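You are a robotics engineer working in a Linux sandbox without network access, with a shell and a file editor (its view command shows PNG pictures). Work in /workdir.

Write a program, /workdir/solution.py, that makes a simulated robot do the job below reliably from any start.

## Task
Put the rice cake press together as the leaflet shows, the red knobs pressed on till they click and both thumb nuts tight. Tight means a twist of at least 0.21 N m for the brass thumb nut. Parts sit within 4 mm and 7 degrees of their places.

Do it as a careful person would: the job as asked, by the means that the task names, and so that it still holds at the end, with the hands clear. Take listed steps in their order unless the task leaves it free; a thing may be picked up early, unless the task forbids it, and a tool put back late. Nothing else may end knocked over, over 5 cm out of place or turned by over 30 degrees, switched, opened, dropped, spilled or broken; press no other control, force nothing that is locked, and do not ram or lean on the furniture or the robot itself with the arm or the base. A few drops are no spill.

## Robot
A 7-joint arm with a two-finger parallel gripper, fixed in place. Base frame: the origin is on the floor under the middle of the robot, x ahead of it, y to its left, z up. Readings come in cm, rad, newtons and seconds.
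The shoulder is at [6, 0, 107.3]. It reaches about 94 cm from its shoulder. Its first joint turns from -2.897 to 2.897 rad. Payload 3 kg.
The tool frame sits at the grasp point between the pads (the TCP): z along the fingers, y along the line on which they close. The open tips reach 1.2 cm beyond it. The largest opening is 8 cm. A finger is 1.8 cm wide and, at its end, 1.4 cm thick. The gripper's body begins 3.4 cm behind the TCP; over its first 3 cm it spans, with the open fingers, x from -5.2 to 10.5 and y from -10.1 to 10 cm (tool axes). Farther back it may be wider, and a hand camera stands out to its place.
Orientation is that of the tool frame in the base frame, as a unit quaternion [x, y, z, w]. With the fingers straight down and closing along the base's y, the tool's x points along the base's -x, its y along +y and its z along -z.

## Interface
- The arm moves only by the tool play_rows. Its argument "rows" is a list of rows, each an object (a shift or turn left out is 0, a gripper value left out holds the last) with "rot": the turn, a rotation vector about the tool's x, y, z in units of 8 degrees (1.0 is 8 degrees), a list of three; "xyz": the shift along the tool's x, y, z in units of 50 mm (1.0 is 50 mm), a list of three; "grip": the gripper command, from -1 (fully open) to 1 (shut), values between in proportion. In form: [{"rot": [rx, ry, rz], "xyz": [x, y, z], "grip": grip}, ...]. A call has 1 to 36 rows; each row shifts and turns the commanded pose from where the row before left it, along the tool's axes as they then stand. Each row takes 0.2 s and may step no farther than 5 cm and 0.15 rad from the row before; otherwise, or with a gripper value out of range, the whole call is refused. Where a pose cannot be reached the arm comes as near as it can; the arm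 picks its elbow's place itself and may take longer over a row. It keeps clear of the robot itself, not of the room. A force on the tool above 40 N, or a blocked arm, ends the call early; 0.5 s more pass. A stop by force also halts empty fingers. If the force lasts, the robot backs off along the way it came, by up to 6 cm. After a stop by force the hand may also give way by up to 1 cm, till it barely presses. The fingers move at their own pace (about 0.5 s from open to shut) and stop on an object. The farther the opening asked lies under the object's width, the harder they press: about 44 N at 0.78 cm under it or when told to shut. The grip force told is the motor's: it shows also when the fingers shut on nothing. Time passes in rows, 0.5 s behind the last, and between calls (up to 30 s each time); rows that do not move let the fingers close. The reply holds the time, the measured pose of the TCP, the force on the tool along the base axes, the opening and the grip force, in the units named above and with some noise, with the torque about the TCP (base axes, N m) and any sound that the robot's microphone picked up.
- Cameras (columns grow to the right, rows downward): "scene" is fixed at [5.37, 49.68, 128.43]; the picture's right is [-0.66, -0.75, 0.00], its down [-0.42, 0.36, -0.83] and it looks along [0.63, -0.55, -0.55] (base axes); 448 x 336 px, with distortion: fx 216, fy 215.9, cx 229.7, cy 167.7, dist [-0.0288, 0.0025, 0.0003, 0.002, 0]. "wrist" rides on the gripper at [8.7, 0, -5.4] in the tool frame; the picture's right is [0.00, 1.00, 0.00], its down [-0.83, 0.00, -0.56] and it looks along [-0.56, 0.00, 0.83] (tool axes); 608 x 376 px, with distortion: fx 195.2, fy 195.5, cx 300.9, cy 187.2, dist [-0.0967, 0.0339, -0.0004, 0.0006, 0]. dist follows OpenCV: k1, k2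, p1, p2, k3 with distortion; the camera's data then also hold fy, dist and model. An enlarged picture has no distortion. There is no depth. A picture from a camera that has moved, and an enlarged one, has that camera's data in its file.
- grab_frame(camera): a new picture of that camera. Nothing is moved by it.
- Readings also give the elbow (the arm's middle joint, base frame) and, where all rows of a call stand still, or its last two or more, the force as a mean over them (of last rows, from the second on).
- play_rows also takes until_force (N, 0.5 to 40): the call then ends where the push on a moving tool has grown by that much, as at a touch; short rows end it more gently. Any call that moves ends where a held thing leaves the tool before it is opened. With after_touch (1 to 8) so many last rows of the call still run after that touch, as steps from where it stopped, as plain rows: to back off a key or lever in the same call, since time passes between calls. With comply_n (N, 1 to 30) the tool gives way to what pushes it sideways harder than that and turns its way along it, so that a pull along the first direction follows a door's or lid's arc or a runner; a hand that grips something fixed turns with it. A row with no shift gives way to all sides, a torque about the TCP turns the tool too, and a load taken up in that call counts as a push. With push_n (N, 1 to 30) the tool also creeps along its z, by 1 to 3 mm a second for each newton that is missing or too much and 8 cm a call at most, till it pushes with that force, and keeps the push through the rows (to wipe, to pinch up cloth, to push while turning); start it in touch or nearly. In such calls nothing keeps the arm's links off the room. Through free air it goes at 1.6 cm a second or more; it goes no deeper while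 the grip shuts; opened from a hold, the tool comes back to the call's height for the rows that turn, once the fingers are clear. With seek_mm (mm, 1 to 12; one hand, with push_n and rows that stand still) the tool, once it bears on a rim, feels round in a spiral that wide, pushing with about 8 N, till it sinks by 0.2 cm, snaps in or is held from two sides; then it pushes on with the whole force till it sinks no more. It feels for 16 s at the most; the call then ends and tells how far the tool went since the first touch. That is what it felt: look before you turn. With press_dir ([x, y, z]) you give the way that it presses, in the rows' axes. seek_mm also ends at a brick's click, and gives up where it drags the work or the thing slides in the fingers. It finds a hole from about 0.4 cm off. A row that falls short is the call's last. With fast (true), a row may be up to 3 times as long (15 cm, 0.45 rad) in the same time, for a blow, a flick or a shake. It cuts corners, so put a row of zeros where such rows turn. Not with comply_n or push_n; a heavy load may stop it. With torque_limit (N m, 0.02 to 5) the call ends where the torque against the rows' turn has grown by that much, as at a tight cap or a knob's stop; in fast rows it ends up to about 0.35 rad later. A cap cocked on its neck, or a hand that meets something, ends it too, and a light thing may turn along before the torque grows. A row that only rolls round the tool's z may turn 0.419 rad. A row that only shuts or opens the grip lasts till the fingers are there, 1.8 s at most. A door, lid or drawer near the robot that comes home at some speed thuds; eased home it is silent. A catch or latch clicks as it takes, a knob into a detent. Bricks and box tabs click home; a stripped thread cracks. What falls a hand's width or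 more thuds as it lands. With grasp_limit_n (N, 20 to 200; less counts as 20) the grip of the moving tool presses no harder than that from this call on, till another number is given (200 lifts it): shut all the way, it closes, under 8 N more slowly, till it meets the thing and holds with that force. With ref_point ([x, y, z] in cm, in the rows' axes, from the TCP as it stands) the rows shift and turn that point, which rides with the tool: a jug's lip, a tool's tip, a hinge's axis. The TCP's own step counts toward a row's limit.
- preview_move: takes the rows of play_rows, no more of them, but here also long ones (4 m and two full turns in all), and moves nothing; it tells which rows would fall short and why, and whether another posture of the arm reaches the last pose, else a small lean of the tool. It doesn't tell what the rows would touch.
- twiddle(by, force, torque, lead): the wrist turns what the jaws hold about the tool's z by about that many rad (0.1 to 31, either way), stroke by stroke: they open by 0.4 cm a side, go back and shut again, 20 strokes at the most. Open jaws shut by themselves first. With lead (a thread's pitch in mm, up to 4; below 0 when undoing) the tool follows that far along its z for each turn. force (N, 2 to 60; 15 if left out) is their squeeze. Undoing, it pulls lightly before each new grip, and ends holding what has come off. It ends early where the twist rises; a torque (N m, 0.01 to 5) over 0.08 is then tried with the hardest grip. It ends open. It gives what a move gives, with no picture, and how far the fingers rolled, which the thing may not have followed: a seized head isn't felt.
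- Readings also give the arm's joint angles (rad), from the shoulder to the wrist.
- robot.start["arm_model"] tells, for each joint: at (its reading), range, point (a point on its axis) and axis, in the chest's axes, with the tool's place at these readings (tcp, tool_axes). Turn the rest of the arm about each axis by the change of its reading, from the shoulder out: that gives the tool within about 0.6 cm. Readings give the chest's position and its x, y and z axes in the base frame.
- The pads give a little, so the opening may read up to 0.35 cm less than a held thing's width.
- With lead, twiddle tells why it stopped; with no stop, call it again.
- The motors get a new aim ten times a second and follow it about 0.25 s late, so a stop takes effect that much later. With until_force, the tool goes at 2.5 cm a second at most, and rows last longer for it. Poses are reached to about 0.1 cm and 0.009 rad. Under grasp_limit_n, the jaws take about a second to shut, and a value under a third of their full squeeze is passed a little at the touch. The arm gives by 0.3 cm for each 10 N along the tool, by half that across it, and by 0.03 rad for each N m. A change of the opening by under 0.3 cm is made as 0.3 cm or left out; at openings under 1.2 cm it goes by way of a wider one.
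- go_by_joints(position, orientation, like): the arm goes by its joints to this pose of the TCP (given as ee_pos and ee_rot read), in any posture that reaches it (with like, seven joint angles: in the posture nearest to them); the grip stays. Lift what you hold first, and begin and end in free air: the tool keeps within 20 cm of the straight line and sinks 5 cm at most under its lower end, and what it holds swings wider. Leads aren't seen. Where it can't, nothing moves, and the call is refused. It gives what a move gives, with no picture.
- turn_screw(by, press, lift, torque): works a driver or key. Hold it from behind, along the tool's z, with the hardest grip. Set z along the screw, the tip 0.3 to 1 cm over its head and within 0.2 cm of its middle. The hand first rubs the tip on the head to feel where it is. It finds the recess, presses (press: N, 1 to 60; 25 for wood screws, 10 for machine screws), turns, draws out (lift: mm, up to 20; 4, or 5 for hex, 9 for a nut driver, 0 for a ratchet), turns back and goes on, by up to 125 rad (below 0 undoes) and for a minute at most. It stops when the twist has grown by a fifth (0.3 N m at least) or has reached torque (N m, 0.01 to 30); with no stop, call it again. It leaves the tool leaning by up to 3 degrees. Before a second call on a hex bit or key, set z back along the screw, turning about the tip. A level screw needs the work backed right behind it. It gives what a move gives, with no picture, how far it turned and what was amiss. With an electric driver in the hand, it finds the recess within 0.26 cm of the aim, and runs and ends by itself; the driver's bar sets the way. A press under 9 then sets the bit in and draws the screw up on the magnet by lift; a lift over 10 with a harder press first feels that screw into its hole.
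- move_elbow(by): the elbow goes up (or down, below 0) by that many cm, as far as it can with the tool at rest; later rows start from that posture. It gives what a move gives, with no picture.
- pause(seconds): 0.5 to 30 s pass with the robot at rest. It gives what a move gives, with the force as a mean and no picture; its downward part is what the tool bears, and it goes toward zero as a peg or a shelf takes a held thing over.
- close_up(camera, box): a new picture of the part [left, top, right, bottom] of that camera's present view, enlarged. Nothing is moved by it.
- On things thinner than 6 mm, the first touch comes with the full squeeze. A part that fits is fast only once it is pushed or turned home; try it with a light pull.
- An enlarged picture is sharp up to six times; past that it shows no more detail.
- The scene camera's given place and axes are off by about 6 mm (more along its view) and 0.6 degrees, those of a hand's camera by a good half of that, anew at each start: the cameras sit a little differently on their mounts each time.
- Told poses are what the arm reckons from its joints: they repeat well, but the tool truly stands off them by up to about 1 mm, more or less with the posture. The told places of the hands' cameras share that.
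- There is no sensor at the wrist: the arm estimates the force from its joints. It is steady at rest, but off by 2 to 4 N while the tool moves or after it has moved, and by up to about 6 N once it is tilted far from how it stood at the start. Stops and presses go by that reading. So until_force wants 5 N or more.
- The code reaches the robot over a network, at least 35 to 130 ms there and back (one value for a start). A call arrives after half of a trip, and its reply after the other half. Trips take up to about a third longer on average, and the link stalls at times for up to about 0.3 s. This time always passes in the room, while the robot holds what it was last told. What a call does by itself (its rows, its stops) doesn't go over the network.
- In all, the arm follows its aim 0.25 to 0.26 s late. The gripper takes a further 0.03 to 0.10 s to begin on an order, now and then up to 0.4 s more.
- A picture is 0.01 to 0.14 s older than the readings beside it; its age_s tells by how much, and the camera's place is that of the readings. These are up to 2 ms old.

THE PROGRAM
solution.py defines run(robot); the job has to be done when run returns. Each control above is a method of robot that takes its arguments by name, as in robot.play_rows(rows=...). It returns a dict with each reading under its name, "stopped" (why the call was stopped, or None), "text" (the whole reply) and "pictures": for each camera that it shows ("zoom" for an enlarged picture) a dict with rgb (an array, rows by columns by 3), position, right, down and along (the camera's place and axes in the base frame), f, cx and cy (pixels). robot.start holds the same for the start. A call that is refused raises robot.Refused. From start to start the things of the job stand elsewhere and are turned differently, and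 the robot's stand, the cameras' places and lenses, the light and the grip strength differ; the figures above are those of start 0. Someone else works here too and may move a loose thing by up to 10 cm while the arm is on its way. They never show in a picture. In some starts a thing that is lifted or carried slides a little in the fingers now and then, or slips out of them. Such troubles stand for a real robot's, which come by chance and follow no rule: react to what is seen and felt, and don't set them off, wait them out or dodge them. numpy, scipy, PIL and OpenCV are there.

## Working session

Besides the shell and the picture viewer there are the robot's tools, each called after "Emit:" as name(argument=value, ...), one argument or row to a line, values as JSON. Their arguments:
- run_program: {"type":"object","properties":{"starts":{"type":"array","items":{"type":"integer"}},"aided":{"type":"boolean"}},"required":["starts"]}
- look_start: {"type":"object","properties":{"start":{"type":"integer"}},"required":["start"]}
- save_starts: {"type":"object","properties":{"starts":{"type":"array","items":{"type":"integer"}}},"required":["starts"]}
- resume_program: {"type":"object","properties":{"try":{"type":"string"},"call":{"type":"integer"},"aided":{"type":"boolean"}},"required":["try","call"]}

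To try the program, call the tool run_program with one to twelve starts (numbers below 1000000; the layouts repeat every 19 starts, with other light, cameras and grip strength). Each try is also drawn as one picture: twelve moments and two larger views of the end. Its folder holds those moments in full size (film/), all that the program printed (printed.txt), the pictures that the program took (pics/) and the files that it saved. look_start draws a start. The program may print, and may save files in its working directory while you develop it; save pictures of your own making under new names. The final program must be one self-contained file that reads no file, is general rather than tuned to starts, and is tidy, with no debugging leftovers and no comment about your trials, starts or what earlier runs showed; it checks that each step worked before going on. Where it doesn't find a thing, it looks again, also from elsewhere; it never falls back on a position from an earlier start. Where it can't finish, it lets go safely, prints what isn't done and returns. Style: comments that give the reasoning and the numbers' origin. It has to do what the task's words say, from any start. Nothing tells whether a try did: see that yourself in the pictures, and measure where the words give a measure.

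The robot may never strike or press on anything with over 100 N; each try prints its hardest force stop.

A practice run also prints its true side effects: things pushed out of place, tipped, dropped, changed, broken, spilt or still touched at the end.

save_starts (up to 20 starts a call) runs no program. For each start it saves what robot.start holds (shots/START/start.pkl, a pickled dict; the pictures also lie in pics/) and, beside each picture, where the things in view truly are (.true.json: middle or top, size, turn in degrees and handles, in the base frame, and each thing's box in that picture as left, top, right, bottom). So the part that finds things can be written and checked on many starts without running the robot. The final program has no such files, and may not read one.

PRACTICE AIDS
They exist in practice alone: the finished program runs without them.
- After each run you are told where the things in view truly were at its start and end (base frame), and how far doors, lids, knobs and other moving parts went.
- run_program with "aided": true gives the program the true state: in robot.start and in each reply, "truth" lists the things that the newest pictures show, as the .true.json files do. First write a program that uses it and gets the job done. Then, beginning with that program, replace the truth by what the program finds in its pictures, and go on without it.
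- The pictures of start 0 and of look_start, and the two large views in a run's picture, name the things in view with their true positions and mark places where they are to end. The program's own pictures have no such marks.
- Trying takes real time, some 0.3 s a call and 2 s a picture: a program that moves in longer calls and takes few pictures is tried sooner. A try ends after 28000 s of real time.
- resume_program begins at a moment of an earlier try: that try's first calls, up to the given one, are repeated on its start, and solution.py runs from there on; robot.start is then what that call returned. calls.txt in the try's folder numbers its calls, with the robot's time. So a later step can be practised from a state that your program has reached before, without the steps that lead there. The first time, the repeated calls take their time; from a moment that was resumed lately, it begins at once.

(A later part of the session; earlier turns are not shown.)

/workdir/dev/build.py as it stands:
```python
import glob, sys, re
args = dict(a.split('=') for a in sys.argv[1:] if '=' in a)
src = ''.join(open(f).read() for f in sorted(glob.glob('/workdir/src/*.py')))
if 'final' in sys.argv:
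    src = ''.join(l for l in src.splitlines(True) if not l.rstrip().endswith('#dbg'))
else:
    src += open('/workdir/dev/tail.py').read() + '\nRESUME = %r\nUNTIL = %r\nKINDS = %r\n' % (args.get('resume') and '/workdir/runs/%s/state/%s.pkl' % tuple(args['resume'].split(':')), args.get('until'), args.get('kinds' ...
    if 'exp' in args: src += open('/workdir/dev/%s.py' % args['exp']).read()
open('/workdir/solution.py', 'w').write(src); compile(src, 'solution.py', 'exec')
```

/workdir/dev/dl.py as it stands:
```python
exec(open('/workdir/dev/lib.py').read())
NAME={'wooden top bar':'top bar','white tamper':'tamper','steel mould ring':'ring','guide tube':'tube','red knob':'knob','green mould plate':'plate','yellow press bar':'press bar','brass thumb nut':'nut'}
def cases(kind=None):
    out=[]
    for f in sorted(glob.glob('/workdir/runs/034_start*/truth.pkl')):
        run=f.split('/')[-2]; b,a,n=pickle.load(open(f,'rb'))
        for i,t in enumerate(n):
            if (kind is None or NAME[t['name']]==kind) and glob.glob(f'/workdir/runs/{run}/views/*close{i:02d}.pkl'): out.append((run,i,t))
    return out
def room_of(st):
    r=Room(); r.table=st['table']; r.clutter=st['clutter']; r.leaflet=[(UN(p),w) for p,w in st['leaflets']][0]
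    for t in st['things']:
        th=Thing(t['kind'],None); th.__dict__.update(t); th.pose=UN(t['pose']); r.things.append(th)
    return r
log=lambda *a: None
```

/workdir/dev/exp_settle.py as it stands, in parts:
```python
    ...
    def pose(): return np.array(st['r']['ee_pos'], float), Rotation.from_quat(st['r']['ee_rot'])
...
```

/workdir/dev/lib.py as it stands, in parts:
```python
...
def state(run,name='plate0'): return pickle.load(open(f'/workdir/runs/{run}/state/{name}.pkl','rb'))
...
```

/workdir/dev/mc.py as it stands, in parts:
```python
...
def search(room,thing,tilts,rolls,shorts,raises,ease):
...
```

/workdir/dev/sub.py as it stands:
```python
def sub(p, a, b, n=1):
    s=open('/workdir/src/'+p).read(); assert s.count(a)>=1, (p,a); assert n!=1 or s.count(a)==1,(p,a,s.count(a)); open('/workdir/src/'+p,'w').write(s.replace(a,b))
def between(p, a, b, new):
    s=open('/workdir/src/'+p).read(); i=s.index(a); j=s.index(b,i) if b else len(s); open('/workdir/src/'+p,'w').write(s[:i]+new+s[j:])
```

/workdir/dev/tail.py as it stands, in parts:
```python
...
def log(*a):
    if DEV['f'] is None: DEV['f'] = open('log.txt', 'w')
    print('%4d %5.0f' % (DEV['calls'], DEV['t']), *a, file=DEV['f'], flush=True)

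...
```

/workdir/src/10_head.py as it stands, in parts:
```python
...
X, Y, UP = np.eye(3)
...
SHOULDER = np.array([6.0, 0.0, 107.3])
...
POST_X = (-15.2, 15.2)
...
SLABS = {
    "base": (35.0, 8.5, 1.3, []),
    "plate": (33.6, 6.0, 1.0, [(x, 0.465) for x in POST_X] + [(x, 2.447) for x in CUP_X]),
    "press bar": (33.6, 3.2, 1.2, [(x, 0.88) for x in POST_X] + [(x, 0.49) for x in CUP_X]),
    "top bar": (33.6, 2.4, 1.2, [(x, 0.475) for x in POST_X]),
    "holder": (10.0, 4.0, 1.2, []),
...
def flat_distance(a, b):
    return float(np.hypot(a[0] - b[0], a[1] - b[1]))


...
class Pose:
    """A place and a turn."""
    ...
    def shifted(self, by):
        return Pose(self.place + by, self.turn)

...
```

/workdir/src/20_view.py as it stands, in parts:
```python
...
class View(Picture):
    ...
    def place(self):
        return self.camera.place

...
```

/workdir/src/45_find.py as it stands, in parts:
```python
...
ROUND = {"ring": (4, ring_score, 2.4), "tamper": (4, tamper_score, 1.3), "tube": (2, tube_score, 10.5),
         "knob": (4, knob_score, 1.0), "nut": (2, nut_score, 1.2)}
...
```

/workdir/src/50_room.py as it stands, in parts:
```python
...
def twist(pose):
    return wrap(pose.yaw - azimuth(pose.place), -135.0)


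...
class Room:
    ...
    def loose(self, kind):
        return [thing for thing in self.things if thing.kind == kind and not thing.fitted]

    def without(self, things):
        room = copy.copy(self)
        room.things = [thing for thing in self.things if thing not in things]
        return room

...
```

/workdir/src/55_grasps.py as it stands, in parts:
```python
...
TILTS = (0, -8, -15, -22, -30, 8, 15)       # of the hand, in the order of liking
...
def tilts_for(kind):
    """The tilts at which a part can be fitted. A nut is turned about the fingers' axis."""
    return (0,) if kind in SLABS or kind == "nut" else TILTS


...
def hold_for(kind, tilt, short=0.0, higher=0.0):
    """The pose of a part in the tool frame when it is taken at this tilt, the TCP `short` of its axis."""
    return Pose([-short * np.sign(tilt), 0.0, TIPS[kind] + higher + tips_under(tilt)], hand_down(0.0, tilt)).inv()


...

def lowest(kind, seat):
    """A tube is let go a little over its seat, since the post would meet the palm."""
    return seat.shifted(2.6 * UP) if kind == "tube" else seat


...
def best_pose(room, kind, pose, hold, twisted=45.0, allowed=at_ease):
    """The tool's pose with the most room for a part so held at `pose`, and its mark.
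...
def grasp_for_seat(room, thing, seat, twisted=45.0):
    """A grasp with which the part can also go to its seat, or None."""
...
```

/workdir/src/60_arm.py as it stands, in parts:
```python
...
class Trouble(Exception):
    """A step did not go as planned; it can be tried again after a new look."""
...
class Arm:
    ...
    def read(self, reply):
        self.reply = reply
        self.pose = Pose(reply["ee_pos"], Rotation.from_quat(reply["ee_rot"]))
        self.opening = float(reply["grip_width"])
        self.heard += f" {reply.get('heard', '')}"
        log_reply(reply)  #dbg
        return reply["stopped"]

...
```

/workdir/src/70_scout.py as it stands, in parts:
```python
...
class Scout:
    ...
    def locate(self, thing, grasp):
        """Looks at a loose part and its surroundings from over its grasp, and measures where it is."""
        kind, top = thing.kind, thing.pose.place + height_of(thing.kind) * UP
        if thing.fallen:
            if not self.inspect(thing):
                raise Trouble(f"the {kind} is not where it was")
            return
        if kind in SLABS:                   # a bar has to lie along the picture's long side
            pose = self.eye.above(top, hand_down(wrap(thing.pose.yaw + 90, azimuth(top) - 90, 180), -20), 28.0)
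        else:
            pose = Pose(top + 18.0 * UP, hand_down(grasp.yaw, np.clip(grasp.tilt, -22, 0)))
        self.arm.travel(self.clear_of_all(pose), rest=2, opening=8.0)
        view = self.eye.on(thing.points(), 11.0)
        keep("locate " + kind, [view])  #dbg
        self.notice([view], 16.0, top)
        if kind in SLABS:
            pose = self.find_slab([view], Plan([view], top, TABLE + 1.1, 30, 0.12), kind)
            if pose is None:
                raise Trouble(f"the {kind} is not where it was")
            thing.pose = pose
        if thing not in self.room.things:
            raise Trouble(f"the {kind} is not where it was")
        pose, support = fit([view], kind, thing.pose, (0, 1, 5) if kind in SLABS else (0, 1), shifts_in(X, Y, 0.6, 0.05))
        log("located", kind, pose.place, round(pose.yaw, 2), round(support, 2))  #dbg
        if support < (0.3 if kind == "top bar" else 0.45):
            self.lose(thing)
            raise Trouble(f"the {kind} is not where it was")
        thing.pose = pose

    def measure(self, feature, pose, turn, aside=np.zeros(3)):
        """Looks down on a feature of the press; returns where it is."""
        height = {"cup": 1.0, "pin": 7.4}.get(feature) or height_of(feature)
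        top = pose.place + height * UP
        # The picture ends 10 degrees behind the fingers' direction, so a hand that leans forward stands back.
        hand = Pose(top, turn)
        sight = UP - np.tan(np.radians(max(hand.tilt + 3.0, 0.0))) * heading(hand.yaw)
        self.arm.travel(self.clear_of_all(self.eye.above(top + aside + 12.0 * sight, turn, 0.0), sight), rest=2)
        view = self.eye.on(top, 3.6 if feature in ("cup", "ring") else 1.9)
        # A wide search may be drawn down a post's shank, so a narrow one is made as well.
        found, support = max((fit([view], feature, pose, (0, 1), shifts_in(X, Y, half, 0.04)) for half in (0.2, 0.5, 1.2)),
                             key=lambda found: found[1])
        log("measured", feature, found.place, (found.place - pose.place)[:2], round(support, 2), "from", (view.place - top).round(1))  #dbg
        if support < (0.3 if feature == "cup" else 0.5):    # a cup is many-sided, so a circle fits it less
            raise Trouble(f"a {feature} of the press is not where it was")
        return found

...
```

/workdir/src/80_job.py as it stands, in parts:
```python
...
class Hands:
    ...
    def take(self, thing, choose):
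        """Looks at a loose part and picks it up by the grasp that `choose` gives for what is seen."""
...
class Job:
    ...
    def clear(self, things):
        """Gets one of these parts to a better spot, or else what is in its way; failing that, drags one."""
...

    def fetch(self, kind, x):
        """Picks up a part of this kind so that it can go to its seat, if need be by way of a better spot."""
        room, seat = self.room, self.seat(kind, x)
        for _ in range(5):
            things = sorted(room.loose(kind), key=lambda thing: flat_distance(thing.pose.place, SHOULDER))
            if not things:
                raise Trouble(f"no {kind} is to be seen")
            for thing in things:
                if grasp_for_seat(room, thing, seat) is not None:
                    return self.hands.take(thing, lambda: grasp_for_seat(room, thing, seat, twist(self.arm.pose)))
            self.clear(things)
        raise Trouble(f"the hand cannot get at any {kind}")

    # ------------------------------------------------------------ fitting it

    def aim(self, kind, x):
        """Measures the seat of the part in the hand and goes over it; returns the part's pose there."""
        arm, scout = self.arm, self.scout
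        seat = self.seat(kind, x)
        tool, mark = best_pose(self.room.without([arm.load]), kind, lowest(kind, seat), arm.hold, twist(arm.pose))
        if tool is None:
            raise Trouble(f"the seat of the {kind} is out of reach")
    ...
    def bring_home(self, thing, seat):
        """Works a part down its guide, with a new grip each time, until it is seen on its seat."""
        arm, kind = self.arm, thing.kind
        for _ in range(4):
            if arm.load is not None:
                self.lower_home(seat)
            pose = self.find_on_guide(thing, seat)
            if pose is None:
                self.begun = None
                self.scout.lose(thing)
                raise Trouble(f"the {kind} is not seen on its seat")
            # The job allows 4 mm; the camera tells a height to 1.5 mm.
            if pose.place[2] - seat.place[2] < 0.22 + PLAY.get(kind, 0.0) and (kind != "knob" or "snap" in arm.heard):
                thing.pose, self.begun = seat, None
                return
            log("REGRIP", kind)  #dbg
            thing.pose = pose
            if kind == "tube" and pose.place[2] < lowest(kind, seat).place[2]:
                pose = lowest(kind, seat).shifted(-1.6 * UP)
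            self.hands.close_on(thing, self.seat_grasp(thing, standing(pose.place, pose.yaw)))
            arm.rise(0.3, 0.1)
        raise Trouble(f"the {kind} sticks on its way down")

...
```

```bash
cd /workdir; cat > dev/st.py <<'E'
import glob,re,sys,collections,numpy as np
d=collections.defaultdict(list)
for pat in sys.argv[1:]:
  for f in glob.glob(f'/workdir/runs/{pat}*/log.txt'):
    kind=None
    for l in open(f):
        m=re.search(r'located ([a-z ]+) \[.*\] \S+ (\S+)',l)
        if m: d['loc '+m[1]].append(float(m[2])); kind=m[1]
        m=re.search(r'last look \[(.*)\] (\S+)',l)
        if m: d['last '+str(kind)].append(float(m[2]))
        m=re.search(r'after ([a-z ]+) \[(.*)\] (\S+)',l)
        if m: d['after '+m[1]].append(float(m[3])); d['afterz '+m[1]].append(float(m[2].split()[2]))
        m=re.search(r'measured (\w+) .*\] (\S+) from',l)
        if m: d['meas '+m[1]].append(float(m[2]))
for k in sorted(d): print('%-18s %3d'%(k,len(d[k])),np.percentile(d[k],[0,3,10,50,90,97,100]).round(2))
E
ls runs | cut -c1-3 | uniq | tr '\n' ' '; python3 dev/st.py 033 036
```

```text
002 003 004 005 006 007 008 009 010 011 012 013 014 015 016 017 018 019 020 021 022 023 024 025 026 027 028 029 030 031 032 033 034 035 036 037 038 039 after knob          27 [0.57 0.58 0.68 0.94 1.   1.   1.  ]
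after nut           58 [0.31 0.41 0.61 0.7  0.75 0.78 0.79]
after plate         13 [0.49 0.52 0.57 0.76 0.91 0.95 0.97]
after press bar      7 [0.52 0.53 0.56 0.72 0.78 0.79 0.79]
after ring          50 [0.57 0.58 0.63 0.74 0.84 0.88 0.88]
after tamper        46 [0.66 0.71 0.75 0.8  0.88 0.9  0.92]
after top bar        6 [0.79 0.79 0.8  0.88 0.97 0.99 1.  ]
after tube          20 [0.75 0.76 0.8  0.86 0.9  0.92 0.94]
afterz knob         27 [-0.02 -0.01 -0.01  0.04  0.09  0.13  0.14]
afterz nut          58 [-0.07 -0.06 -0.04  0.38  0.74  0.76  0.76]
afterz plate        13 [-0.07 -0.07 -0.06 -0.01  0.02  0.04  0.05]
afterz press bar     7 [-0.03 -0.03 -0.02  0.01  0.06  0.07  0.07]
afterz ring         50 [-0.11 -0.08 -0.06 -0.    0.06  0.16  0.24]
afterz tamper       46 [-0.06 -0.04 -0.02  0.03  0.1   0.11  0.16]
afterz top bar       6 [-0.13 -0.12 -0.11 -0.06 -0.02 -0.01  0.  ]
afterz tube         20 [-0.07 -0.07 -0.05  0.02  0.1   0.13  0.15]
last knob           37 [0.   0.74 0.87 1.   1.   1.   1.  ]
last nut            19 [0.73 0.77 0.82 0.92 1.   1.   1.  ]
last plate          17 [0.69 0.7  0.73 0.88 0.99 1.   1.  ]
last press bar      13 [0.61 0.62 0.64 0.94 0.99 0.99 0.99]
last ring           63 [0.12 0.13 0.72 0.88 0.97 0.99 1.  ]
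last tamper         73 [0.72 0.74 0.77 0.84 0.95 0.96 0.97]
last top bar        11 [0.46 0.48 0.53 0.61 0.91 0.91 0.91]
last tube           27 [0.51 0.56 0.69 0.82 0.89 0.91 0.92]
loc knob            37 [0.92 0.94 0.95 1.   1.   1.   1.  ]
loc nut             21 [0.71 0.73 0.79 0.89 0.98 1.   1.  ]
loc plate           17 [1. 1. 1. 1. 1. 1. 1.]
loc press bar       13 [0.67 0.68 0.7  0.84 0.91 0.93 0.94]
loc ring            67 [0.92 0.96 0.99 1.   1.   1.   1.  ]
loc tamper          54 [0.14 0.57 0.82 0.89 0.94 0.97 0.98]
loc top bar         11 [0.81 0.82 0.83 0.9  0.94 0.97 0.98]
loc tube            28 [0.45 0.49 0.51 0.66 0.9  0.92 0.92]
meas cup            53 [0.4  0.46 0.58 0.7  0.85 0.93 0.97]
meas pin            27 [0.79 0.84 0.87 0.96 1.   1.   1.  ]
meas post          105 [0.4  0.48 0.77 0.92 1.   1.   1.  ]
meas ring           46 [0.49 0.51 0.54 0.73 0.85 0.9  0.91]
```

```bash
cd /workdir; cat > dev/ed.py <<'E'
exec(open('/workdir/dev/sub.py').read())
sub('70_scout.py','if support < (0.3 if kind == "top bar" else 0.45):','if support < (0.3 if kind in ("top bar", "tube") else 0.45):        # these two have faint edges')
sub('70_scout.py','''        if support < (0.3 if feature == "cup" else 0.5):    # a cup is many-sided, so a circle fits it less''','''        if support < (0.3 if feature in ("cup", "ring") else 0.5):          # they are many-sided, so a circle fits less''')
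sub('80_job.py','''            # The job allows 4 mm; the camera tells a height to 1.5 mm.
            if pose.place[2] - seat.place[2] < 0.22 +''','''            # The job allows 4 mm; the camera tells a height to 1.5 mm.
            if pose.place[2] - seat.place[2] < 0.25 +''')
between('80_job.py','    def fetch(self, kind, x):','    # ------------------------------------------------------------ fitting it','''    def crowding(self, kind, seat):
        """The loose part that leaves the hand no room at a seat, or None."""
        def mark(gone):
            return max(best_pose(self.room.without(gone), kind, lowest(kind, seat, again=True), hold_for(kind, tilt))[1]
                       for tilt in tilts_for(kind))

        near = [thing for other in ROUND for thing in self.room.loose(other) if flat_distance(thing.pose.place, seat.place) < 18]
        if kind in SLABS or not near or not mark([]) <= 0 < mark(near):
            return None
        return max(near, key=lambda thing: mark([thing]) - flat_distance(thing.pose.place, seat.place) / 100)

    def fetch(self, kind, x):
        """Picks up a part of this kind so that it can go to its seat, if need be by way of a better spot."""
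        room, seat = self.room, self.seat(kind, x)
        for _ in range(6):
            crowding = self.crowding(kind, seat)
            things = [crowding] if crowding else sorted(room.loose(kind), key=lambda thing: flat_distance(thing.pose.place, SHOULDER))
            if not things:
                raise Trouble(f"no {kind} is to be seen")
            for thing in things:
                if thing.kind == kind and grasp_for_seat(room, thing, seat) is not None:
                    return self.hands.take(thing, lambda: grasp_for_seat(room, thing, seat, twist(self.arm.pose)))
            self.clear(things)
        raise Trouble(f"the hand cannot get at any {kind}")

''')
sub('55_grasps.py','''def lowest(kind, seat):
    """A tube is let go a little over its seat, since the post would meet the palm."""
    return seat.shifted(2.6 * UP) if kind == "tube" else seat''','''def lowest(kind, seat, again=False):
    """A tube is let go a little over its seat, since the post would meet the palm; `again`, it is held nearer its top."""
    return seat.shifted((1.0 if again else 2.6) * UP) if kind == "tube" else seat''')
sub('80_job.py','pose = lowest(kind, seat).shifted(-1.6 * UP)','pose = lowest(kind, seat, again=True)')
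E
python3 dev/ed.py; cat > dev/t3.py <<'E'
exec(open('/workdir/dev/dl.py').read())
for run,name in (('036_start12','tube0'),('036_start13','tube0')):
    room=room_of(state(run,name)); base=[t for t in room.things if t.kind=='base'][0]
    for x in POST_X:
        seat=base.pose*Pose([x,0,2.3])
        for z in (0,.5,1,1.5,1.8,2.0,2.6):
            print(run,x,z,[round(best_pose(room,'tube',seat.shifted(z*UP),hold_for('tube',t))[1],2) for t in TILTS])
E
python3 dev/t3.py
```

```text
036_start12 -15.2 0 [-0.45, -0.45, -0.45, -0.45, -0.45, -0.45, -0.45]
036_start12 -15.2 0.5 [-0.45, -0.45, -0.45, -0.45, -0.45, -0.45, -0.45]
036_start12 -15.2 1 [-0.45, -0.45, -0.45, -0.38, -0.18, -0.45, -0.45]
036_start12 -15.2 1.5 [-0.25, -0.15, -0.05, 0.08, 0.25, -0.15, -0.05]
036_start12 -15.2 1.8 [0.05, 0.14, 0.24, 0.36, 0.51, 0.14, 0.24]
036_start12 -15.2 2.0 [0.25, 0.34, 0.44, 0.55, 0.68, 0.34, 0.44]
036_start12 -15.2 2.6 [0.85, 0.93, 1.02, 1.1, 1.2, 0.93, 1.02]
036_start12 15.2 0 [-0.45, -0.45, -0.45, -0.45, -0.45, -0.45, -0.45]
036_start12 15.2 0.5 [-0.45, -0.45, -0.45, -0.45, -0.45, -0.45, -0.45]
036_start12 15.2 1 [-0.45, -0.45, -0.45, -0.38, -0.18, -0.45, -0.45]
036_start12 15.2 1.5 [-0.25, -0.15, -0.05, 0.08, 0.26, -0.15, -0.05]
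036_start12 15.2 1.8 [0.05, 0.14, 0.24, 0.36, 0.52, 0.14, 0.24]
036_start12 15.2 2.0 [0.25, 0.34, 0.44, 0.55, 0.69, 0.34, 0.44]
036_start12 15.2 2.6 [0.85, 0.93, 1.02, 1.1, 1.21, 0.93, 1.02]
036_start13 -15.2 0 [-0.45, -0.45, -0.45, -0.45, -0.45, -0.45, -0.45]
036_start13 -15.2 0.5 [-0.45, -0.45, -0.45, -0.45, -0.45, -0.45, -0.45]
036_start13 -15.2 1 [-0.45, -0.45, -0.45, -0.38, -0.18, -0.45, -0.45]
036_start13 -15.2 1.5 [-0.25, -0.15, -0.05, 0.08, 0.26, -0.15, -0.05]
036_start13 -15.2 1.8 [0.05, 0.14, 0.24, 0.36, 0.52, 0.14, 0.24]
036_start13 -15.2 2.0 [0.25, 0.34, 0.44, 0.55, 0.69, 0.34, 0.44]
036_start13 -15.2 2.6 [0.85, 0.93, 1.02, 1.1, 1.21, 0.93, 1.02]
036_start13 15.2 0 [-0.45, -0.45, -0.45, -0.45, -0.45, -0.45, -0.45]
036_start13 15.2 0.5 [-0.45, -0.45, -0.45, -0.45, -0.45, -0.45, -0.45]
036_start13 15.2 1 [-0.45, -0.45, -0.45, -0.38, -0.18, -0.45, -0.45]
036_start13 15.2 1.5 [-0.25, -0.15, -0.05, 0.08, 0.26, -0.15, -0.05]
036_start13 15.2 1.8 [0.05, 0.14, 0.23, 0.36, 0.52, 0.14, 0.23]
036_start13 15.2 2.0 [0.25, 0.33, 0.42, 0.55, 0.69, 0.33, 0.42]
036_start13 15.2 2.6 [0.85, 0.93, 1.0, 1.1, 1.21, 0.93, 1.0]
```

```bash
cd /workdir; sed -i 's/(1.0 if again else 2.6)/(2.0 if again else 2.6)/' src/55_grasps.py; python3 dev/build.py
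```

```text
(no output)
```

Emit:
run_program(
  starts=[0,2,4,5,6,9,11,14,15,16,17,18],
)

```text
start 0: the program ran to its end; ended at 1050 s after 592 calls; force stops 0; side effects: pr base is still touched; picture: runs/040_start0/film.png
truly, at the start (base frame, cm): press base middle [74.3, -4.4, 81.1], turned -88.0 degrees; green mould plate middle [63.3, -2.3, 73.5], turned 90.0 degrees; yellow press bar middle [55.6, -3.2, 73.6], turned -87.0 degrees; wooden top bar middle [49.5, -6.3, 73.6], turned -93.0 degrees; steel mould ring middle [59.6, 19.5, 74.2], turned 40.0 degrees; white tamper middle [61.1, -39.2, 76.7], turned -6.0 degrees; steel mould ring middle [63.3, 28.6, 74.2], turned -111.0 degrees; white tamper middle [71.8, -28.2, 76.7], turned 154.0 degrees; steel mould ring middle [91.1, 22.9, 74.2], turned -116.0 degrees; white tamper middle [84.1, -45.0, 76.7], turned 47.0 degrees; steel mould ring middle [74.4, 40.1, 74.2], turned -28.0 degrees; white tamper middle [54.1, -35.7, 76.7], turned 32.0 degrees; guide tube middle [78.9, 28.2, 79.4], turned -93.0 degrees; guide tube middle [78.6, 22.2, 79.4], turned -93.0 degrees; red knob middle [83.9, -29.5, 73.9], turned -8.0 degrees; red knob middle [61.4, -22.4, 73.9], turned -23.0 degrees
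truly, at the end (base frame, cm): press base middle [74.4, -4.4, 81.1], turned -88.0 degrees; green mould plate middle [74.4, -4.4, 74.8], turned 92.0 degrees; yellow press bar middle [74.5, -4.5, 79.9], turned -88.0 degrees; wooden top bar middle [49.5, -6.3, 73.6], turned -93.0 degrees; steel mould ring middle [74.1, 5.8, 75.5], turned 138.0 degrees; white tamper middle [74.4, -1.0, 78.1], turned 28.0 degrees; steel mould ring middle [74.4, -1.0, 75.5], turned -137.0 degrees; white tamper middle [74.7, -7.8, 78.1], turned 175.0 degrees; steel mould ring middle [74.7, -14.7, 75.5], turned 60.0 degrees; white tamper middle [74.7, -14.7, 78.1], turned -60.0 degrees; steel mould ring middle [74.6, -7.9, 75.5], turned -60.0 degrees; white tamper middle [74.1, 5.8, 78.1], turned 58.0 degrees; guide tube middle [75.0, -19.6, 80.6], turned -128.0 degrees; guide tube middle [74.0, 10.7, 80.6], turned -103.0 degrees; red knob middle [83.9, -29.5, 73.9], turned -8.0 degrees; red knob middle [74.1, 5.8, 81.5], turned 39.0 degrees
the fingers met something on the way to the knob; trying again
the fingers met something on the way to the knob; trying again
the fingers met something on the way to the knob; trying again
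the fingers met something on the way to the knob; trying again
the fingers met something on the way to the knob; trying again
the fingers met something on the way to the knob; trying again
the fingers met something on the way to the knob; trying again
the fingers met something on the way to the knob; trying again
FAILED Trouble(Trouble('the fingers met something on the way to the knob'))

start 2: the program ran to its end; ended at 1720 s after 799 calls; force stops 0; side effects: none; picture: runs/040_start2/film.png
truly, at the start (base frame, cm): press base middle [47.1, 35.8, 81.1], turned -42.0 degrees; green mould plate middle [38.9, 30.4, 73.5], turned -45.0 degrees; yellow press bar middle [27.3, 31.0, 73.6], turned -43.0 degrees; wooden top bar middle [28.1, 19.7, 73.6], turned -44.0 degrees; steel mould ring middle [9.3, 55.5, 74.2], turned -131.0 degrees; white tamper middle [52.9, 6.2, 76.7], turned 179.0 degrees; steel mould ring middle [20.5, 60.3, 74.2], turned 68.0 degrees; white tamper middle [73.7, 8.3, 76.7], turned -84.0 degrees; steel mould ring middle [25.4, 50.6, 74.2], turned 23.0 degrees; white tamper middle [57.1, 12.1, 76.7], turned 145.0 degrees; steel mould ring middle [15.9, 66.2, 74.2], turned -45.0 degrees; white tamper middle [58.5, -1.7, 76.7], turned -65.0 degrees; guide tube middle [33.0, 70.2, 79.4], turned -67.0 degrees; guide tube middle [35.4, 64.6, 79.4], turned -67.0 degrees; red knob middle [46.5, 9.0, 73.9], turned -71.0 degrees; red knob middle [69.9, 18.3, 73.9], turned -154.0 degrees
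truly, at the end (base frame, cm): press base middle [47.1, 35.8, 81.1], turned -42.0 degrees; green mould plate middle [47.0, 35.9, 74.8], turned -42.0 degrees; yellow press bar middle [47.1, 36.0, 79.9], turned -42.0 degrees; wooden top bar middle [47.1, 35.8, 86.4], turned -42.0 degrees; steel mould ring middle [44.5, 38.2, 75.5], turned -176.0 degrees; white tamper middle [39.5, 42.8, 78.0], turned -105.0 degrees; steel mould ring middle [49.6, 33.7, 75.5], turned 33.0 degrees; white tamper middle [54.6, 29.1, 78.0], turned -58.0 degrees; steel mould ring middle [39.5, 42.8, 75.5], turned 10.0 degrees; white tamper middle [44.5, 38.3, 78.0], turned -180.0 degrees; steel mould ring middle [54.6, 29.1, 75.5], turned 156.0 degrees; white tamper middle [49.6, 33.8, 78.0], turned 14.0 degrees; guide tube middle [58.3, 25.7, 80.5], turned -110.0 degrees; guide tube middle [35.8, 46.1, 80.5], turned -78.0 degrees; red knob middle [39.5, 42.8, 81.5], turned 1.0 degrees; red knob middle [49.6, 33.8, 81.5], turned -141.0 degrees
the ring slipped out; trying again
the tamper slipped out; trying again
the tamper slipped out; trying again
the press bar slipped out; trying again
the nut slipped out; trying again

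start 4: the program ran to its end; ended at 1350 s after 676 calls; force stops 0; side effects: none; picture: runs/040_start4/film.png
truly, at the start (base frame, cm): press base middle [47.7, 42.0, 81.1], turned -44.0 degrees; green mould plate middle [45.3, 30.1, 73.5], turned -46.0 degrees; yellow press bar middle [35.5, 28.7, 73.6], turned -44.0 degrees; wooden top bar middle [30.1, 25.7, 73.6], turned -41.0 degrees; steel mould ring middle [19.5, 70.0, 74.2], turned -69.0 degrees; white tamper middle [64.0, 13.7, 76.7], turned 87.0 degrees; steel mould ring middle [13.1, 58.7, 74.2], turned 103.0 degrees; white tamper middle [69.8, 6.7, 76.7], turned 16.0 degrees; steel mould ring middle [29.3, 45.5, 74.2], turned 19.0 degrees; white tamper middle [76.7, 18.7, 76.7], turned -152.0 degrees; steel mould ring middle [36.4, 73.1, 74.2], turned 176.0 degrees; white tamper middle [49.7, 12.7, 76.7], turned -68.0 degrees; guide tube middle [28.9, 62.9, 79.4], turned -38.0 degrees; guide tube middle [33.6, 59.2, 79.4], turned -38.0 degrees; red knob middle [69.6, 33.4, 73.9], turned 129.0 degrees; red knob middle [74.0, 11.7, 73.9], turned -69.0 degrees
truly, at the end (base frame, cm): press base middle [47.7, 42.0, 81.1], turned -44.0 degrees; green mould plate middle [47.7, 42.1, 74.8], turned -44.0 degrees; yellow press bar middle [47.7, 42.1, 79.9], turned -44.0 degrees; wooden top bar middle [47.7, 42.0, 86.4], turned -44.0 degrees; steel mould ring middle [50.1, 39.7, 75.5], turned -112.0 degrees; steel mould ring middle [45.3, 44.5, 75.5], turned 70.0 degrees; white tamper middle [54.9, 35.1, 78.0], turned -28.0 degrees; steel mould ring middle [54.9, 35.0, 75.5], turned 144.0 degrees; guide tube middle [58.6, 31.4, 80.5], turned -77.0 degrees; guide tube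 middle [36.8, 52.6, 80.5], turned -39.0 degrees; red knob middle [54.9, 35.1, 81.5], turned -41.0 degrees; brass thumb nut middle [58.6, 31.4, 87.8], turned 38.0 degrees; leaflet middle [67.2, 55.6, 86.3], turned -45.0 degrees
the ring has moved; trying again
the ring slipped out; trying again
the knob slipped out; trying again

start 5: the program ran to its end; ended at 1315 s after 655 calls; force stops 0; side effects: none; picture: runs/040_start5/film.png
truly, at the start (base frame, cm): press base middle [53.8, -32.8, 81.1], turned -135.0 degrees; green mould plate middle [46.0, -25.9, 73.5], turned -136.0 degrees; yellow press bar middle [38.8, -22.4, 73.6], turned -134.0 degrees; wooden top bar middle [37.5, -14.1, 73.6], turned -129.0 degrees; steel mould ring middle [74.6, 11.0, 74.2], turned 80.0 degrees; white tamper middle [16.3, -31.2, 76.7], turned 90.0 degrees; steel mould ring middle [60.0, -8.1, 74.2], turned -62.0 degrees; white tamper middle [4.1, -39.6, 76.7], turned -119.0 degrees; steel mould ring middle [91.5, -10.2, 74.2], turned 21.0 degrees; white tamper middle [14.4, -42.5, 76.7], turned -107.0 degrees; steel mould ring middle [72.5, 0.3, 74.2], turned -129.0 degrees; white tamper middle [27.4, -41.5, 76.7], turned -26.0 degrees; guide tube middle [77.1, -13.0, 79.4], turned -120.0 degrees; guide tube middle [74.1, -18.2, 79.4], turned -120.0 degrees; red knob middle [43.1, -52.5, 73.9], turned -94.0 degrees; red knob middle [24.0, -60.9, 73.9], turned -152.0 degrees
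truly, at the end (base frame, cm): press base middle [53.8, -32.8, 81.1], turned -135.0 degrees; green mould plate middle [53.8, -32.9, 74.8], turned -135.0 degrees; yellow press bar middle [53.9, -32.9, 79.9], turned -135.0 degrees; wooden top bar middle [53.9, -32.8, 86.4], turned -135.0 degrees; steel mould ring middle [51.4, -35.4, 75.5], turned 24.0 degrees; white tamper middle [61.1, -25.8, 78.0], turned -86.0 degrees; steel mould ring middle [61.0, -25.8, 75.5], turned -44.0 degrees; white tamper middle [56.3, -30.6, 78.0], turned -57.0 degrees; steel mould ring middle [46.6, -40.0, 75.5], turned -50.0 degrees; white tamper middle [51.4, -35.4, 78.0], turned -58.0 degrees; steel mould ring middle [56.2, -30.5, 75.5], turned 164.0 degrees; white tamper middle [46.7, -40.0, 78.0], turned 0.0 degrees; guide tube middle [43.0, -43.6, 80.5], turned -158.0 degrees; guide tube middle [64.6, -22.1, 80.5], turned -121.0 degrees; red knob middle [46.7, -40.0, 81.5], turned -43.0 degrees; red knob middle [51.4, -35.4, 81.5], turned -146.0 degrees
the ring has moved; trying again

start 6: the program ran to its end; ended at 1261 s after 629 calls; force stops 0; side effects: none; picture: runs/040_start6/film.png
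truly, at the start (base frame, cm): press base middle [50.9, 48.2, 81.1], turned -49.0 degrees; green mould plate middle [44.6, 38.5, 73.5], turned -45.0 degrees; yellow press bar middle [41.5, 31.5, 73.6], turned -42.0 degrees; wooden top bar middle [35.3, 29.4, 73.6], turned -46.0 degrees; steel mould ring middle [11.8, 57.6, 74.2], turned 66.0 degrees; white tamper middle [54.8, 12.8, 76.7], turned -50.0 degrees; steel mould ring middle [18.6, 44.0, 74.2], turned 179.0 degrees; white tamper middle [70.5, 5.3, 76.7], turned 43.0 degrees; steel mould ring middle [31.2, 64.9, 74.2], turned -27.0 degrees; white tamper middle [59.3, 5.2, 76.7], turned -65.0 degrees; steel mould ring middle [24.1, 59.6, 74.2], turned 24.0 degrees; white tamper middle [70.5, 27.1, 76.7], turned 135.0 degrees; guide tube middle [34.7, 76.7, 79.4], turned -36.0 degrees; guide tube middle [39.5, 73.1, 79.4], turned -36.0 degrees; red knob middle [64.7, 47.2, 73.9], turned -108.0 degrees; red knob middle [65.4, 23.1, 73.9], turned -110.0 degrees
truly, at the end (base frame, cm): press base middle [50.9, 48.1, 81.1], turned -49.0 degrees; green mould plate middle [50.9, 48.2, 74.8], turned -49.0 degrees; yellow press bar middle [50.8, 48.3, 79.9], turned -49.0 degrees; wooden top bar middle [50.8, 48.2, 86.4], turned -49.0 degrees; steel mould ring middle [48.6, 50.7, 75.5], turned 29.0 degrees; steel mould ring middle [44.1, 56.0, 75.5], turned -152.0 degrees; white tamper middle [53.1, 45.7, 78.0], turned 84.0 degrees; steel mould ring middle [57.6, 40.6, 75.5], turned -147.0 degrees; white tamper middle [48.6, 50.7, 78.0], turned -23.0 degrees; steel mould ring middle [53.2, 45.7, 75.5], turned -2.0 degrees; white tamper middle [57.6, 40.7, 78.0], turned -111.0 degrees; guide tube middle [60.9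, 36.8, 80.5], turned -74.0 degrees; guide tube middle [40.8, 59.6, 80.5], turned -35.0 degrees; red knob middle [57.6, 40.7, 81.5], turned -117.0 degrees; red knob middle [53.1, 45.7, 81.5], turned 7.0 degrees; brass thumb nut middle [60.9, 36.7, 87.8], turned -104.0 degrees
the knob has moved; trying again

start 9: the program ran to its end; ended at 1238 s after 593 calls; force stops 0; side effects: none; picture: runs/040_start9/film.png
truly, at the start (base frame, cm): press base middle [53.6, 53.5, 81.1], turned -45.0 degrees; green mould plate middle [49.7, 43.3, 73.5], turned -47.0 degrees; yellow press bar middle [43.8, 37.8, 73.6], turned -41.0 degrees; wooden top bar middle [38.6, 31.6, 73.6], turned -45.0 degrees; steel mould ring middle [16.7, 75.5, 74.2], turned 118.0 degrees; white tamper middle [67.0, 27.9, 76.7], turned -89.0 degrees; steel mould ring middle [18.0, 64.0, 74.2], turned 146.0 degrees; white tamper middle [59.8, 16.2, 76.7], turned 24.0 degrees; steel mould ring middle [35.1, 59.1, 74.2], turned 116.0 degrees; white tamper middle [74.6, 31.8, 76.7], turned -117.0 degrees; steel mould ring middle [24.1, 52.4, 74.2], turned -34.0 degrees; white tamper middle [81.0, 45.7, 76.7], turned 2.0 degrees; guide tube middle [32.2, 80.7, 79.4], turned -23.0 degrees; guide tube middle [37.8, 78.3, 79.4], turned -23.0 degrees; red knob middle [55.6, 62.9, 73.9], turned -152.0 degrees; red knob middle [70.1, 20.7, 73.9], turned 150.0 degrees
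truly, at the end (base frame, cm): press base middle [53.6, 53.5, 81.1], turned -45.0 degrees; green mould plate middle [53.6, 53.6, 74.8], turned -45.0 degrees; yellow press bar middle [53.6, 53.5, 79.9], turned -45.0 degrees; wooden top bar middle [53.6, 53.5, 86.4], turned -45.0 degrees; steel mould ring middle [60.6, 46.4, 75.5], turned -66.0 degrees; white tamper middle [51.3, 56.0, 78.0], turned -62.0 degrees; steel mould ring middle [51.2, 56.0, 75.5], turned 118.0 degrees; steel mould ring middle [56.0, 51.2, 75.5], turned 100.0 degrees; white tamper middle [56.0, 51.1, 78.0], turned -91.0 degrees; steel mould ring middle [46.3, 60.9, 75.5], turned -13.0 degrees; white tamper middle [60.6, 46.4, 78.0], turned 126.0 degrees; guide tube middle [64.3, 42.7, 80.5], turned -51.0 degrees; guide tube middle [42.9, 64.4, 80.5], turned -43.0 degrees; red knob middle [60.6, 46.4, 81.5], turned -156.0 degrees; brass thumb nut middle [64.3, 42.7, 87.8], turned 137.0 degrees; leaflet middle [69.4, 71.4, 86.3], turned -49.0 degrees

start 11: the program ran to its end; ended at 1321 s after 681 calls; force stops 0; side effects: none; picture: runs/040_start11/film.png
truly, at the start (base frame, cm): press base middle [51.2, 59.8, 81.1], turned -39.0 degrees; green mould plate middle [45.5, 46.1, 73.5], turned 143.0 degrees; yellow press bar middle [36.6, 41.9, 73.6], turned -45.0 degrees; wooden top bar middle [33.3, 38.2, 73.6], turned -45.0 degrees; steel mould ring middle [5.1, 64.6, 74.2], turned -8.0 degrees; white tamper middle [60.2, 30.7, 76.7], turned -43.0 degrees; steel mould ring middle [28.4, 83.8, 74.2], turned 89.0 degrees; white tamper middle [52.6, 18.3, 76.7], turned -140.0 degrees; steel mould ring middle [21.2, 61.1, 74.2], turned -158.0 degrees;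 white tamper middle [75.3, 25.1, 76.7], turned 41.0 degrees; steel mould ring middle [14.0, 76.8, 74.2], turned -37.0 degrees; white tamper middle [60.2, 15.3, 76.7], turned 117.0 degrees; guide tube middle [24.9, 74.4, 79.4], turned -67.0 degrees; guide tube middle [27.2, 68.9, 79.4], turned -67.0 degrees; red knob middle [65.4, 40.9, 73.9], turned -69.0 degrees; red knob middle [69.8, 28.8, 73.9], turned 2.0 degrees
truly, at the end (base frame, cm): press base middle [51.1, 59.8, 81.1], turned -39.0 degrees; green mould plate middle [51.2, 59.8, 74.8], turned 141.0 degrees; yellow press bar middle [51.2, 59.8, 79.9], turned -39.0 degrees; wooden top bar middle [51.1, 59.9, 86.4], turned -39.0 degrees; steel mould ring middle [48.6, 62.0, 75.5], turned -47.0 degrees; white tamper middle [53.8, 57.8, 78.0], turned -15.0 degrees; steel mould ring middle [59.2, 53.4, 75.5], turned 29.0 degrees; white tamper middle [43.3, 66.2, 78.0], turned -137.0 degrees; steel mould ring middle [43.3, 66.2, 75.5], turned -171.0 degrees; white tamper middle [59.2, 53.3, 78.0], turned 69.0 degrees; steel mould ring middle [53.8, 57.8, 75.5], turned -14.0 degrees; white tamper middle [48.6, 62.0, 78.0], turned 156.0 degrees; guide tube middle [39.3, 69.4, 80.5], turned -79.0 degrees; guide tube middle [63.0, 50.4, 80.5], turned -103.0 degrees; red knob middle [48.6, 62.0, 81.5], turned -48.0 degrees; red knob middle [43.3, 66.2, 81.5], turned -108.0 degrees
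the ring slipped out; trying again
the ring has moved; trying again

start 14: the program ran to its end; ended at 1306 s after 616 calls; force stops 0; side effects: none; picture: runs/040_start14/film.png
truly, at the start (base frame, cm): press base middle [60.9, 29.7, 81.1], turned -43.0 degrees; green mould plate middle [52.8, 24.1, 73.5], turned -46.0 degrees; yellow press bar middle [51.7, 14.1, 73.6], turned -50.0 degrees; wooden top bar middle [33.7, 21.1, 73.6], turned -46.0 degrees; steel mould ring middle [43.0, 68.3, 74.2], turned -30.0 degrees; white tamper middle [66.4, -2.5, 76.7], turned 51.0 degrees; steel mould ring middle [30.5, 44.8, 74.2], turned -124.0 degrees; white tamper middle [87.1, 4.2, 76.7], turned 140.0 degrees; steel mould ring middle [36.6, 39.9, 74.2], turned -42.0 degrees; white tamper middle [87.8, 13.2, 76.7], turned -110.0 degrees; steel mould ring middle [13.9, 48.0, 74.2], turned 99.0 degrees; white tamper middle [79.3, 8.0, 76.7], turned 119.0 degrees; guide tube middle [40.9, 54.6, 79.4], turned -42.0 degrees; guide tube middle [45.4, 50.6, 79.4], turned -42.0 degrees; red knob middle [82.4, 18.2, 73.9], turned 68.0 degrees; red knob middle [57.9, -2.1, 73.9], turned 175.0 degrees
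truly, at the end (base frame, cm): press base middle [60.8, 29.7, 81.1], turned -43.0 degrees; green mould plate middle [60.8, 29.8, 74.8], turned -43.0 degrees; yellow press bar middle [60.8, 29.8, 79.9], turned -43.0 degrees; wooden top bar middle [60.9, 29.7, 86.4], turned -43.0 degrees; steel mould ring middle [68.3, 22.9, 75.5], turned -156.0 degrees; white tamper middle [53.4, 36.7, 78.0], turned 80.0 degrees; steel mould ring middle [63.3, 27.5, 75.5], turned 155.0 degrees; white tamper middle [63.3, 27.5, 78.0], turned -176.0 degrees; steel mould ring middle [58.4, 32.1, 75.5], turned -60.0 degrees; white tamper middle [68.2, 22.9, 78.0], turned -129.0 degrees; steel mould ring middle [53.4, 36.7, 75.5], turned 118.0 degrees; white tamper middle [58.3, 32.1, 78.0], turned 142.0 degrees; guide tube middle [71.9, 19.4, 80.5], turned -85.0 degrees; guide tube middle [49.8, 40.1, 80.5], turned -51.0 degrees; red knob middle [68.2, 22.9, 81.5], turned -126.0 degrees; red knob middle [53.4, 36.7, 81.5], turned -25.0 degrees
the ring slipped out; trying again

start 15: the program ran to its end; ended at 838 s after 453 calls; force stops 0; side effects: pr base is still touched; picture: runs/040_start15/film.png
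truly, at the start (base frame, cm): press base middle [71.8, -1.9, 81.1], turned -93.0 degrees; green mould plate middle [60.9, 3.0, 73.5], turned -93.0 degrees; yellow press bar middle [52.0, 3.9, 73.6], turned -92.0 degrees; wooden top bar middle [45.7, 4.8, 73.6], turned -88.0 degrees; steel mould ring middle [61.4, 44.3, 74.2], turned -22.0 degrees; white tamper middle [55.5, -19.8, 76.7], turned 57.0 degrees; steel mould ring middle [46.3, 41.0, 74.2], turned -60.0 degrees; white tamper middle [44.3, -18.4, 76.7], turned 46.0 degrees; steel mould ring middle [76.9, 47.7, 74.2], turned -140.0 degrees; white tamper middle [49.4, -29.5, 76.7], turned 61.0 degrees; steel mould ring middle [82.5, 34.3, 74.2], turned 77.0 degrees; white tamper middle [85.1, -31.8, 76.7], turned 139.0 degrees; guide tube middle [69.4, 34.4, 79.4], turned -89.0 degrees; guide tube middle [69.5, 28.4, 79.4], turned -89.0 degrees; red knob middle [78.6, -29.9, 73.9], turned 78.0 degrees; red knob middle [63.0, -18.1, 73.9], turned 17.0 degrees
truly, at the end (base frame, cm): press base middle [71.8, -1.9, 81.1], turned -93.0 degrees; green mould plate middle [71.8, -2.0, 74.8], turned -93.0 degrees; yellow press bar middle [52.0, 3.9, 73.6], turned -92.0 degrees; wooden top bar middle [45.7, 4.8, 73.6], turned -88.0 degrees; white tamper middle [71.7, -5.3, 78.1], turned 79.0 degrees; steel mould ring middle [71.3, -12.1, 75.5], turned 51.0 degrees; steel mould ring middle [71.6, -5.3, 75.5], turned -51.0 degrees; white tamper middle [85.1, -31.8, 76.7], turned 139.0 degrees; guide tube middle [69.4, 34.4, 79.4], turned -89.0 degrees; guide tube middle [69.5, 28.4, 79.4], turned -89.0 degrees; red knob middle [78.6, -29.9, 73.9], turned 78.0 degrees; red knob middle [63.0, -18.1, 73.9],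 turned 17.0 degrees; red knob middle [61.5, -25.9, 73.9], turned 33.0 degrees; red knob middle [72.3, -33.3, 73.9], turned -169.0 degrees; brass thumb nut middle [54.1, 34.6, 73.8], turned 131.0 degrees; brass thumb nut middle [55.8, 26.2, 73.8], turned 135.0 degrees
the plate slipped out; trying again
the plate slipped out; trying again
the fingers met something on the way to the tamper; trying again
the fingers met something on the way to the tamper; trying again
the fingers met something on the way to the tamper; trying again
the fingers met something on the way to the tamper; trying again
the hand cannot get at the tamper; trying again
the fingers met something on the way to the tamper; trying again
the fingers met something on the way to the tamper; trying again
the fingers met something on the way to the tamper; trying again
FAILED Trouble(Trouble('the fingers met something on the way to the tamper'))

start 16: the program ran to its end; ended at 710 s after 402 calls; force stops 0; side effects: pr knob2 is still touched; picture: runs/040_start16/film.png
truly, at the start (base frame, cm): press base middle [47.0, 43.6, 81.1], turned -44.0 degrees; green mould plate middle [41.0, 35.0, 73.5], turned 134.0 degrees; yellow press bar middle [34.9, 29.8, 73.6], turned -48.0 degrees; wooden top bar middle [22.6, 31.7, 73.6], turned -47.0 degrees; steel mould ring middle [4.8, 67.1, 74.2], turned -131.0 degrees; white tamper middle [75.3, 29.0, 76.7], turned 136.0 degrees; steel mould ring middle [10.2, 57.6, 74.2], turned -146.0 degrees; white tamper middle [61.6, 8.1, 76.7], turned -149.0 degrees; steel mould ring middle [16.6, 70.6, 74.2], turned 123.0 degrees; white tamper middle [66.4, 24.7, 76.7], turned 151.0 degrees; steel mould ring middle [36.7, 78.0,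 74.2], turned -152.0 degrees; white tamper middle [70.4, 14.9, 76.7], turned -38.0 degrees; guide tube middle [27.4, 69.0, 79.4], turned -48.0 degrees; guide tube middle [31.5, 64.6, 79.4], turned -48.0 degrees; red knob middle [64.7, 38.4, 73.9], turned -11.0 degrees; red knob middle [52.3, 51.4, 73.9], turned -178.0 degrees
truly, at the end (base frame, cm): press base middle [47.0, 43.6, 81.1], turned -44.0 degrees; green mould plate middle [46.9, 43.7, 74.8], turned 136.0 degrees; yellow press bar middle [47.0, 43.7, 79.9], turned -44.0 degrees; wooden top bar middle [22.6, 31.7, 73.6], turned -47.0 degrees; steel mould ring middle [44.5, 46.1, 75.5], turned -163.0 degrees; white tamper middle [54.2, 36.6, 78.0], turned 56.0 degrees; steel mould ring middle [39.7, 50.8, 75.5], turned -136.0 degrees; white tamper middle [39.7, 50.7, 78.0], turned 52.0 degrees; steel mould ring middle [49.4, 41.3, 75.5], turned 85.0 degrees; white tamper middle [44.4, 46.1, 78.0], turned 167.0 degrees; steel mould ring middle [54.3, 36.6, 75.5], turned 152.0 degrees; white tamper middle [49.4, 41.3, 78.0], turned 1.0 degrees; guide tube middle [57.9, 33.0, 80.5], turned -91.0 degrees; guide tube middle [36.0, 54.2, 80.5], turned -57.0 degrees; red knob middle [64.7, 38.4, 73.9], turned -11.0 degrees; red knob middle [52.3, 51.4, 73.9], turned -178.0 degrees
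the tamper slipped out; trying again
the knob slipped out; trying again
there is no free spot on the table; trying again
there is no free spot on the table; trying again
there is no free spot on the table; trying again
there is no free spot on the table; trying again
there is no free spot on the table; trying again
there is no free spot on the table; trying again
there is no free spot on the table; trying again
FAILED Trouble(Trouble('there is no free spot on the table'))

start 17: the program ran to its end; ended at 1446 s after 709 calls; force stops 0; side effects: none; picture: runs/040_start17/film.png
truly, at the start (base frame, cm): press base middle [73.2, 5.0, 81.1], turned -93.0 degrees; green mould plate middle [60.2, 6.8, 73.5], turned -95.0 degrees; yellow press bar middle [51.7, 4.6, 73.6], turned -87.0 degrees; wooden top bar middle [44.0, 4.8, 73.6], turned -89.0 degrees; steel mould ring middle [54.9, 44.9, 74.2], turned -86.0 degrees; white tamper middle [58.6, -22.0, 76.7], turned 100.0 degrees; steel mould ring middle [50.8, 27.4, 74.2], turned -146.0 degrees; white tamper middle [68.5, -24.8, 76.7], turned -141.0 degrees; steel mould ring middle [86.7, 32.7, 74.2], turned -52.0 degrees; white tamper middle [53.1, -29.1, 76.7], turned -58.0 degrees; steel mould ring middle [64.2, 29.1, 74.2], turned -166.0 degrees; white tamper middle [81.8, -24.8, 76.7], turned 68.0 degrees; guide tube middle [74.3, 37.9, 79.4], turned -102.0 degrees; guide tube middle [73.1, 32.1, 79.4], turned -102.0 degrees; red knob middle [67.3, -16.9, 73.9], turned 147.0 degrees; red knob middle [41.7, -15.8, 73.9], turned -128.0 degrees
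truly, at the end (base frame, cm): press base middle [73.2, 5.0, 81.1], turned -93.0 degrees; green mould plate middle [73.2, 5.0, 74.8], turned -92.0 degrees; yellow press bar middle [73.2, 5.0, 79.9], turned -92.0 degrees; wooden top bar middle [73.2, 5.0, 86.4], turned -93.0 degrees; steel mould ring middle [73.1, 1.6, 75.5], turned -135.0 degrees; white tamper middle [73.3, 8.5, 78.0], turned 128.0 degrees; steel mould ring middle [73.6, 15.1, 75.5], turned -129.0 degrees; white tamper middle [73.2, 1.7, 78.0], turned -113.0 degrees; steel mould ring middle [72.9, -5.3, 75.5], turned 67.0 degrees; white tamper middle [73.6, 15.2, 78.0], turned -25.0 degrees; steel mould ring middle [73.3, 8.4, 75.5], turned 171.0 degrees; white tamper middle [72.9, -5.3, 78.0], turned 12.0 degrees; guide tube middle [72.5, -10.2, 80.5], turned -140.0 degrees; guide tube middle [73.8, 20.2, 80.5], turned -111.0 degrees; red knob middle [73.2, 1.7, 81.5], turned 161.0 degrees; red knob middle [73.6, 15.2, 81.5], turned 120.0 degrees
the plate sticks on its way down; trying again
the plate sticks on its way down; trying again
the ring has moved; trying again

start 18: the program ran to its end; ended at 3491 s after 1439 calls; force stops 1, the hardest at 40 N; side effects: none; picture: runs/040_start18/film.png
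truly, at the start (base frame, cm): press base middle [42.7, 53.1, 81.1], turned -38.0 degrees; green mould plate middle [34.1, 42.8, 73.5], turned -46.0 degrees; yellow press bar middle [36.1, 31.2, 73.6], turned -46.0 degrees; wooden top bar middle [21.9, 36.0, 73.6], turned -46.0 degrees; steel mould ring middle [4.8, 50.8, 74.2], turned -164.0 degrees; white tamper middle [43.8, 12.0, 76.7], turned 50.0 degrees; steel mould ring middle [6.5, 63.1, 74.2], turned -102.0 degrees; white tamper middle [48.4, 27.2, 76.7], turned 121.0 degrees; steel mould ring middle [9.5, 79.5, 74.2], turned 64.0 degrees; white tamper middle [61.5, 14.9, 76.7], turned -83.0 degrees; steel mould ring middle [-1.4, 59.0, 74.2], turned -135.0 degrees; white tamper middle [68.3, 33.6, 76.7], turned 109.0 degrees; guide tube middle [21.9, 76.5, 79.4], turned -47.0 degrees; guide tube middle [26.0, 72.1, 79.4], turned -47.0 degrees; red knob middle [83.1, 28.8, 73.9], turned 86.0 degrees; red knob middle [78.9, 38.1, 73.9], turned 115.0 degrees
truly, at the end (base frame, cm): press base middle [42.7, 53.1, 81.1], turned -38.0 degrees; green mould plate middle [42.7, 53.2, 74.8], turned -38.0 degrees; yellow press bar middle [42.8, 53.2, 79.9], turned -38.0 degrees; wooden top bar middle [42.7, 53.1, 86.4], turned -38.0 degrees; steel mould ring middle [34.7, 59.5, 75.5], turned -159.0 degrees; white tamper middle [34.7, 59.5, 78.0], turned 78.0 degrees; steel mould ring middle [45.3, 51.1, 75.5], turned -157.0 degrees; white tamper middle [40.1, 55.2, 78.0], turned 149.0 degrees; steel mould ring middle [50.7, 47.0, 75.5], turned -57.0 degrees; steel mould ring middle [40.1, 55.2, 75.5], turned 151.0 degrees; guide tube middle [54.7, 43.7, 80.6], turned -86.0 degrees; guide tube middle [30.8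, 62.5, 80.5], turned -56.0 degrees; red knob middle [50.8, 47.1, 81.5], turned 66.0 degrees; red knob middle [45.4, 51.2, 81.5], turned 47.0 degrees; red knob middle [34.7, 59.5, 81.5], turned 81.0 degrees; red knob middle [40.1, 55.2, 81.5], turned -138.0 degrees
the plate slipped out; trying again
the fingers did not close on the tube; trying again
the nut slipped out; trying again
the hand cannot get at any nut; trying again
the hand cannot get at any nut; trying again
the hand cannot get at any nut; trying again
the hand cannot get at any nut; trying again
the hand cannot get at any nut; trying again
the hand cannot get at any nut; trying again
the hand cannot get at any nut; trying again
the hand cannot get at any nut; trying again
FAILED Trouble(Trouble('the hand cannot get at any nut'))
```

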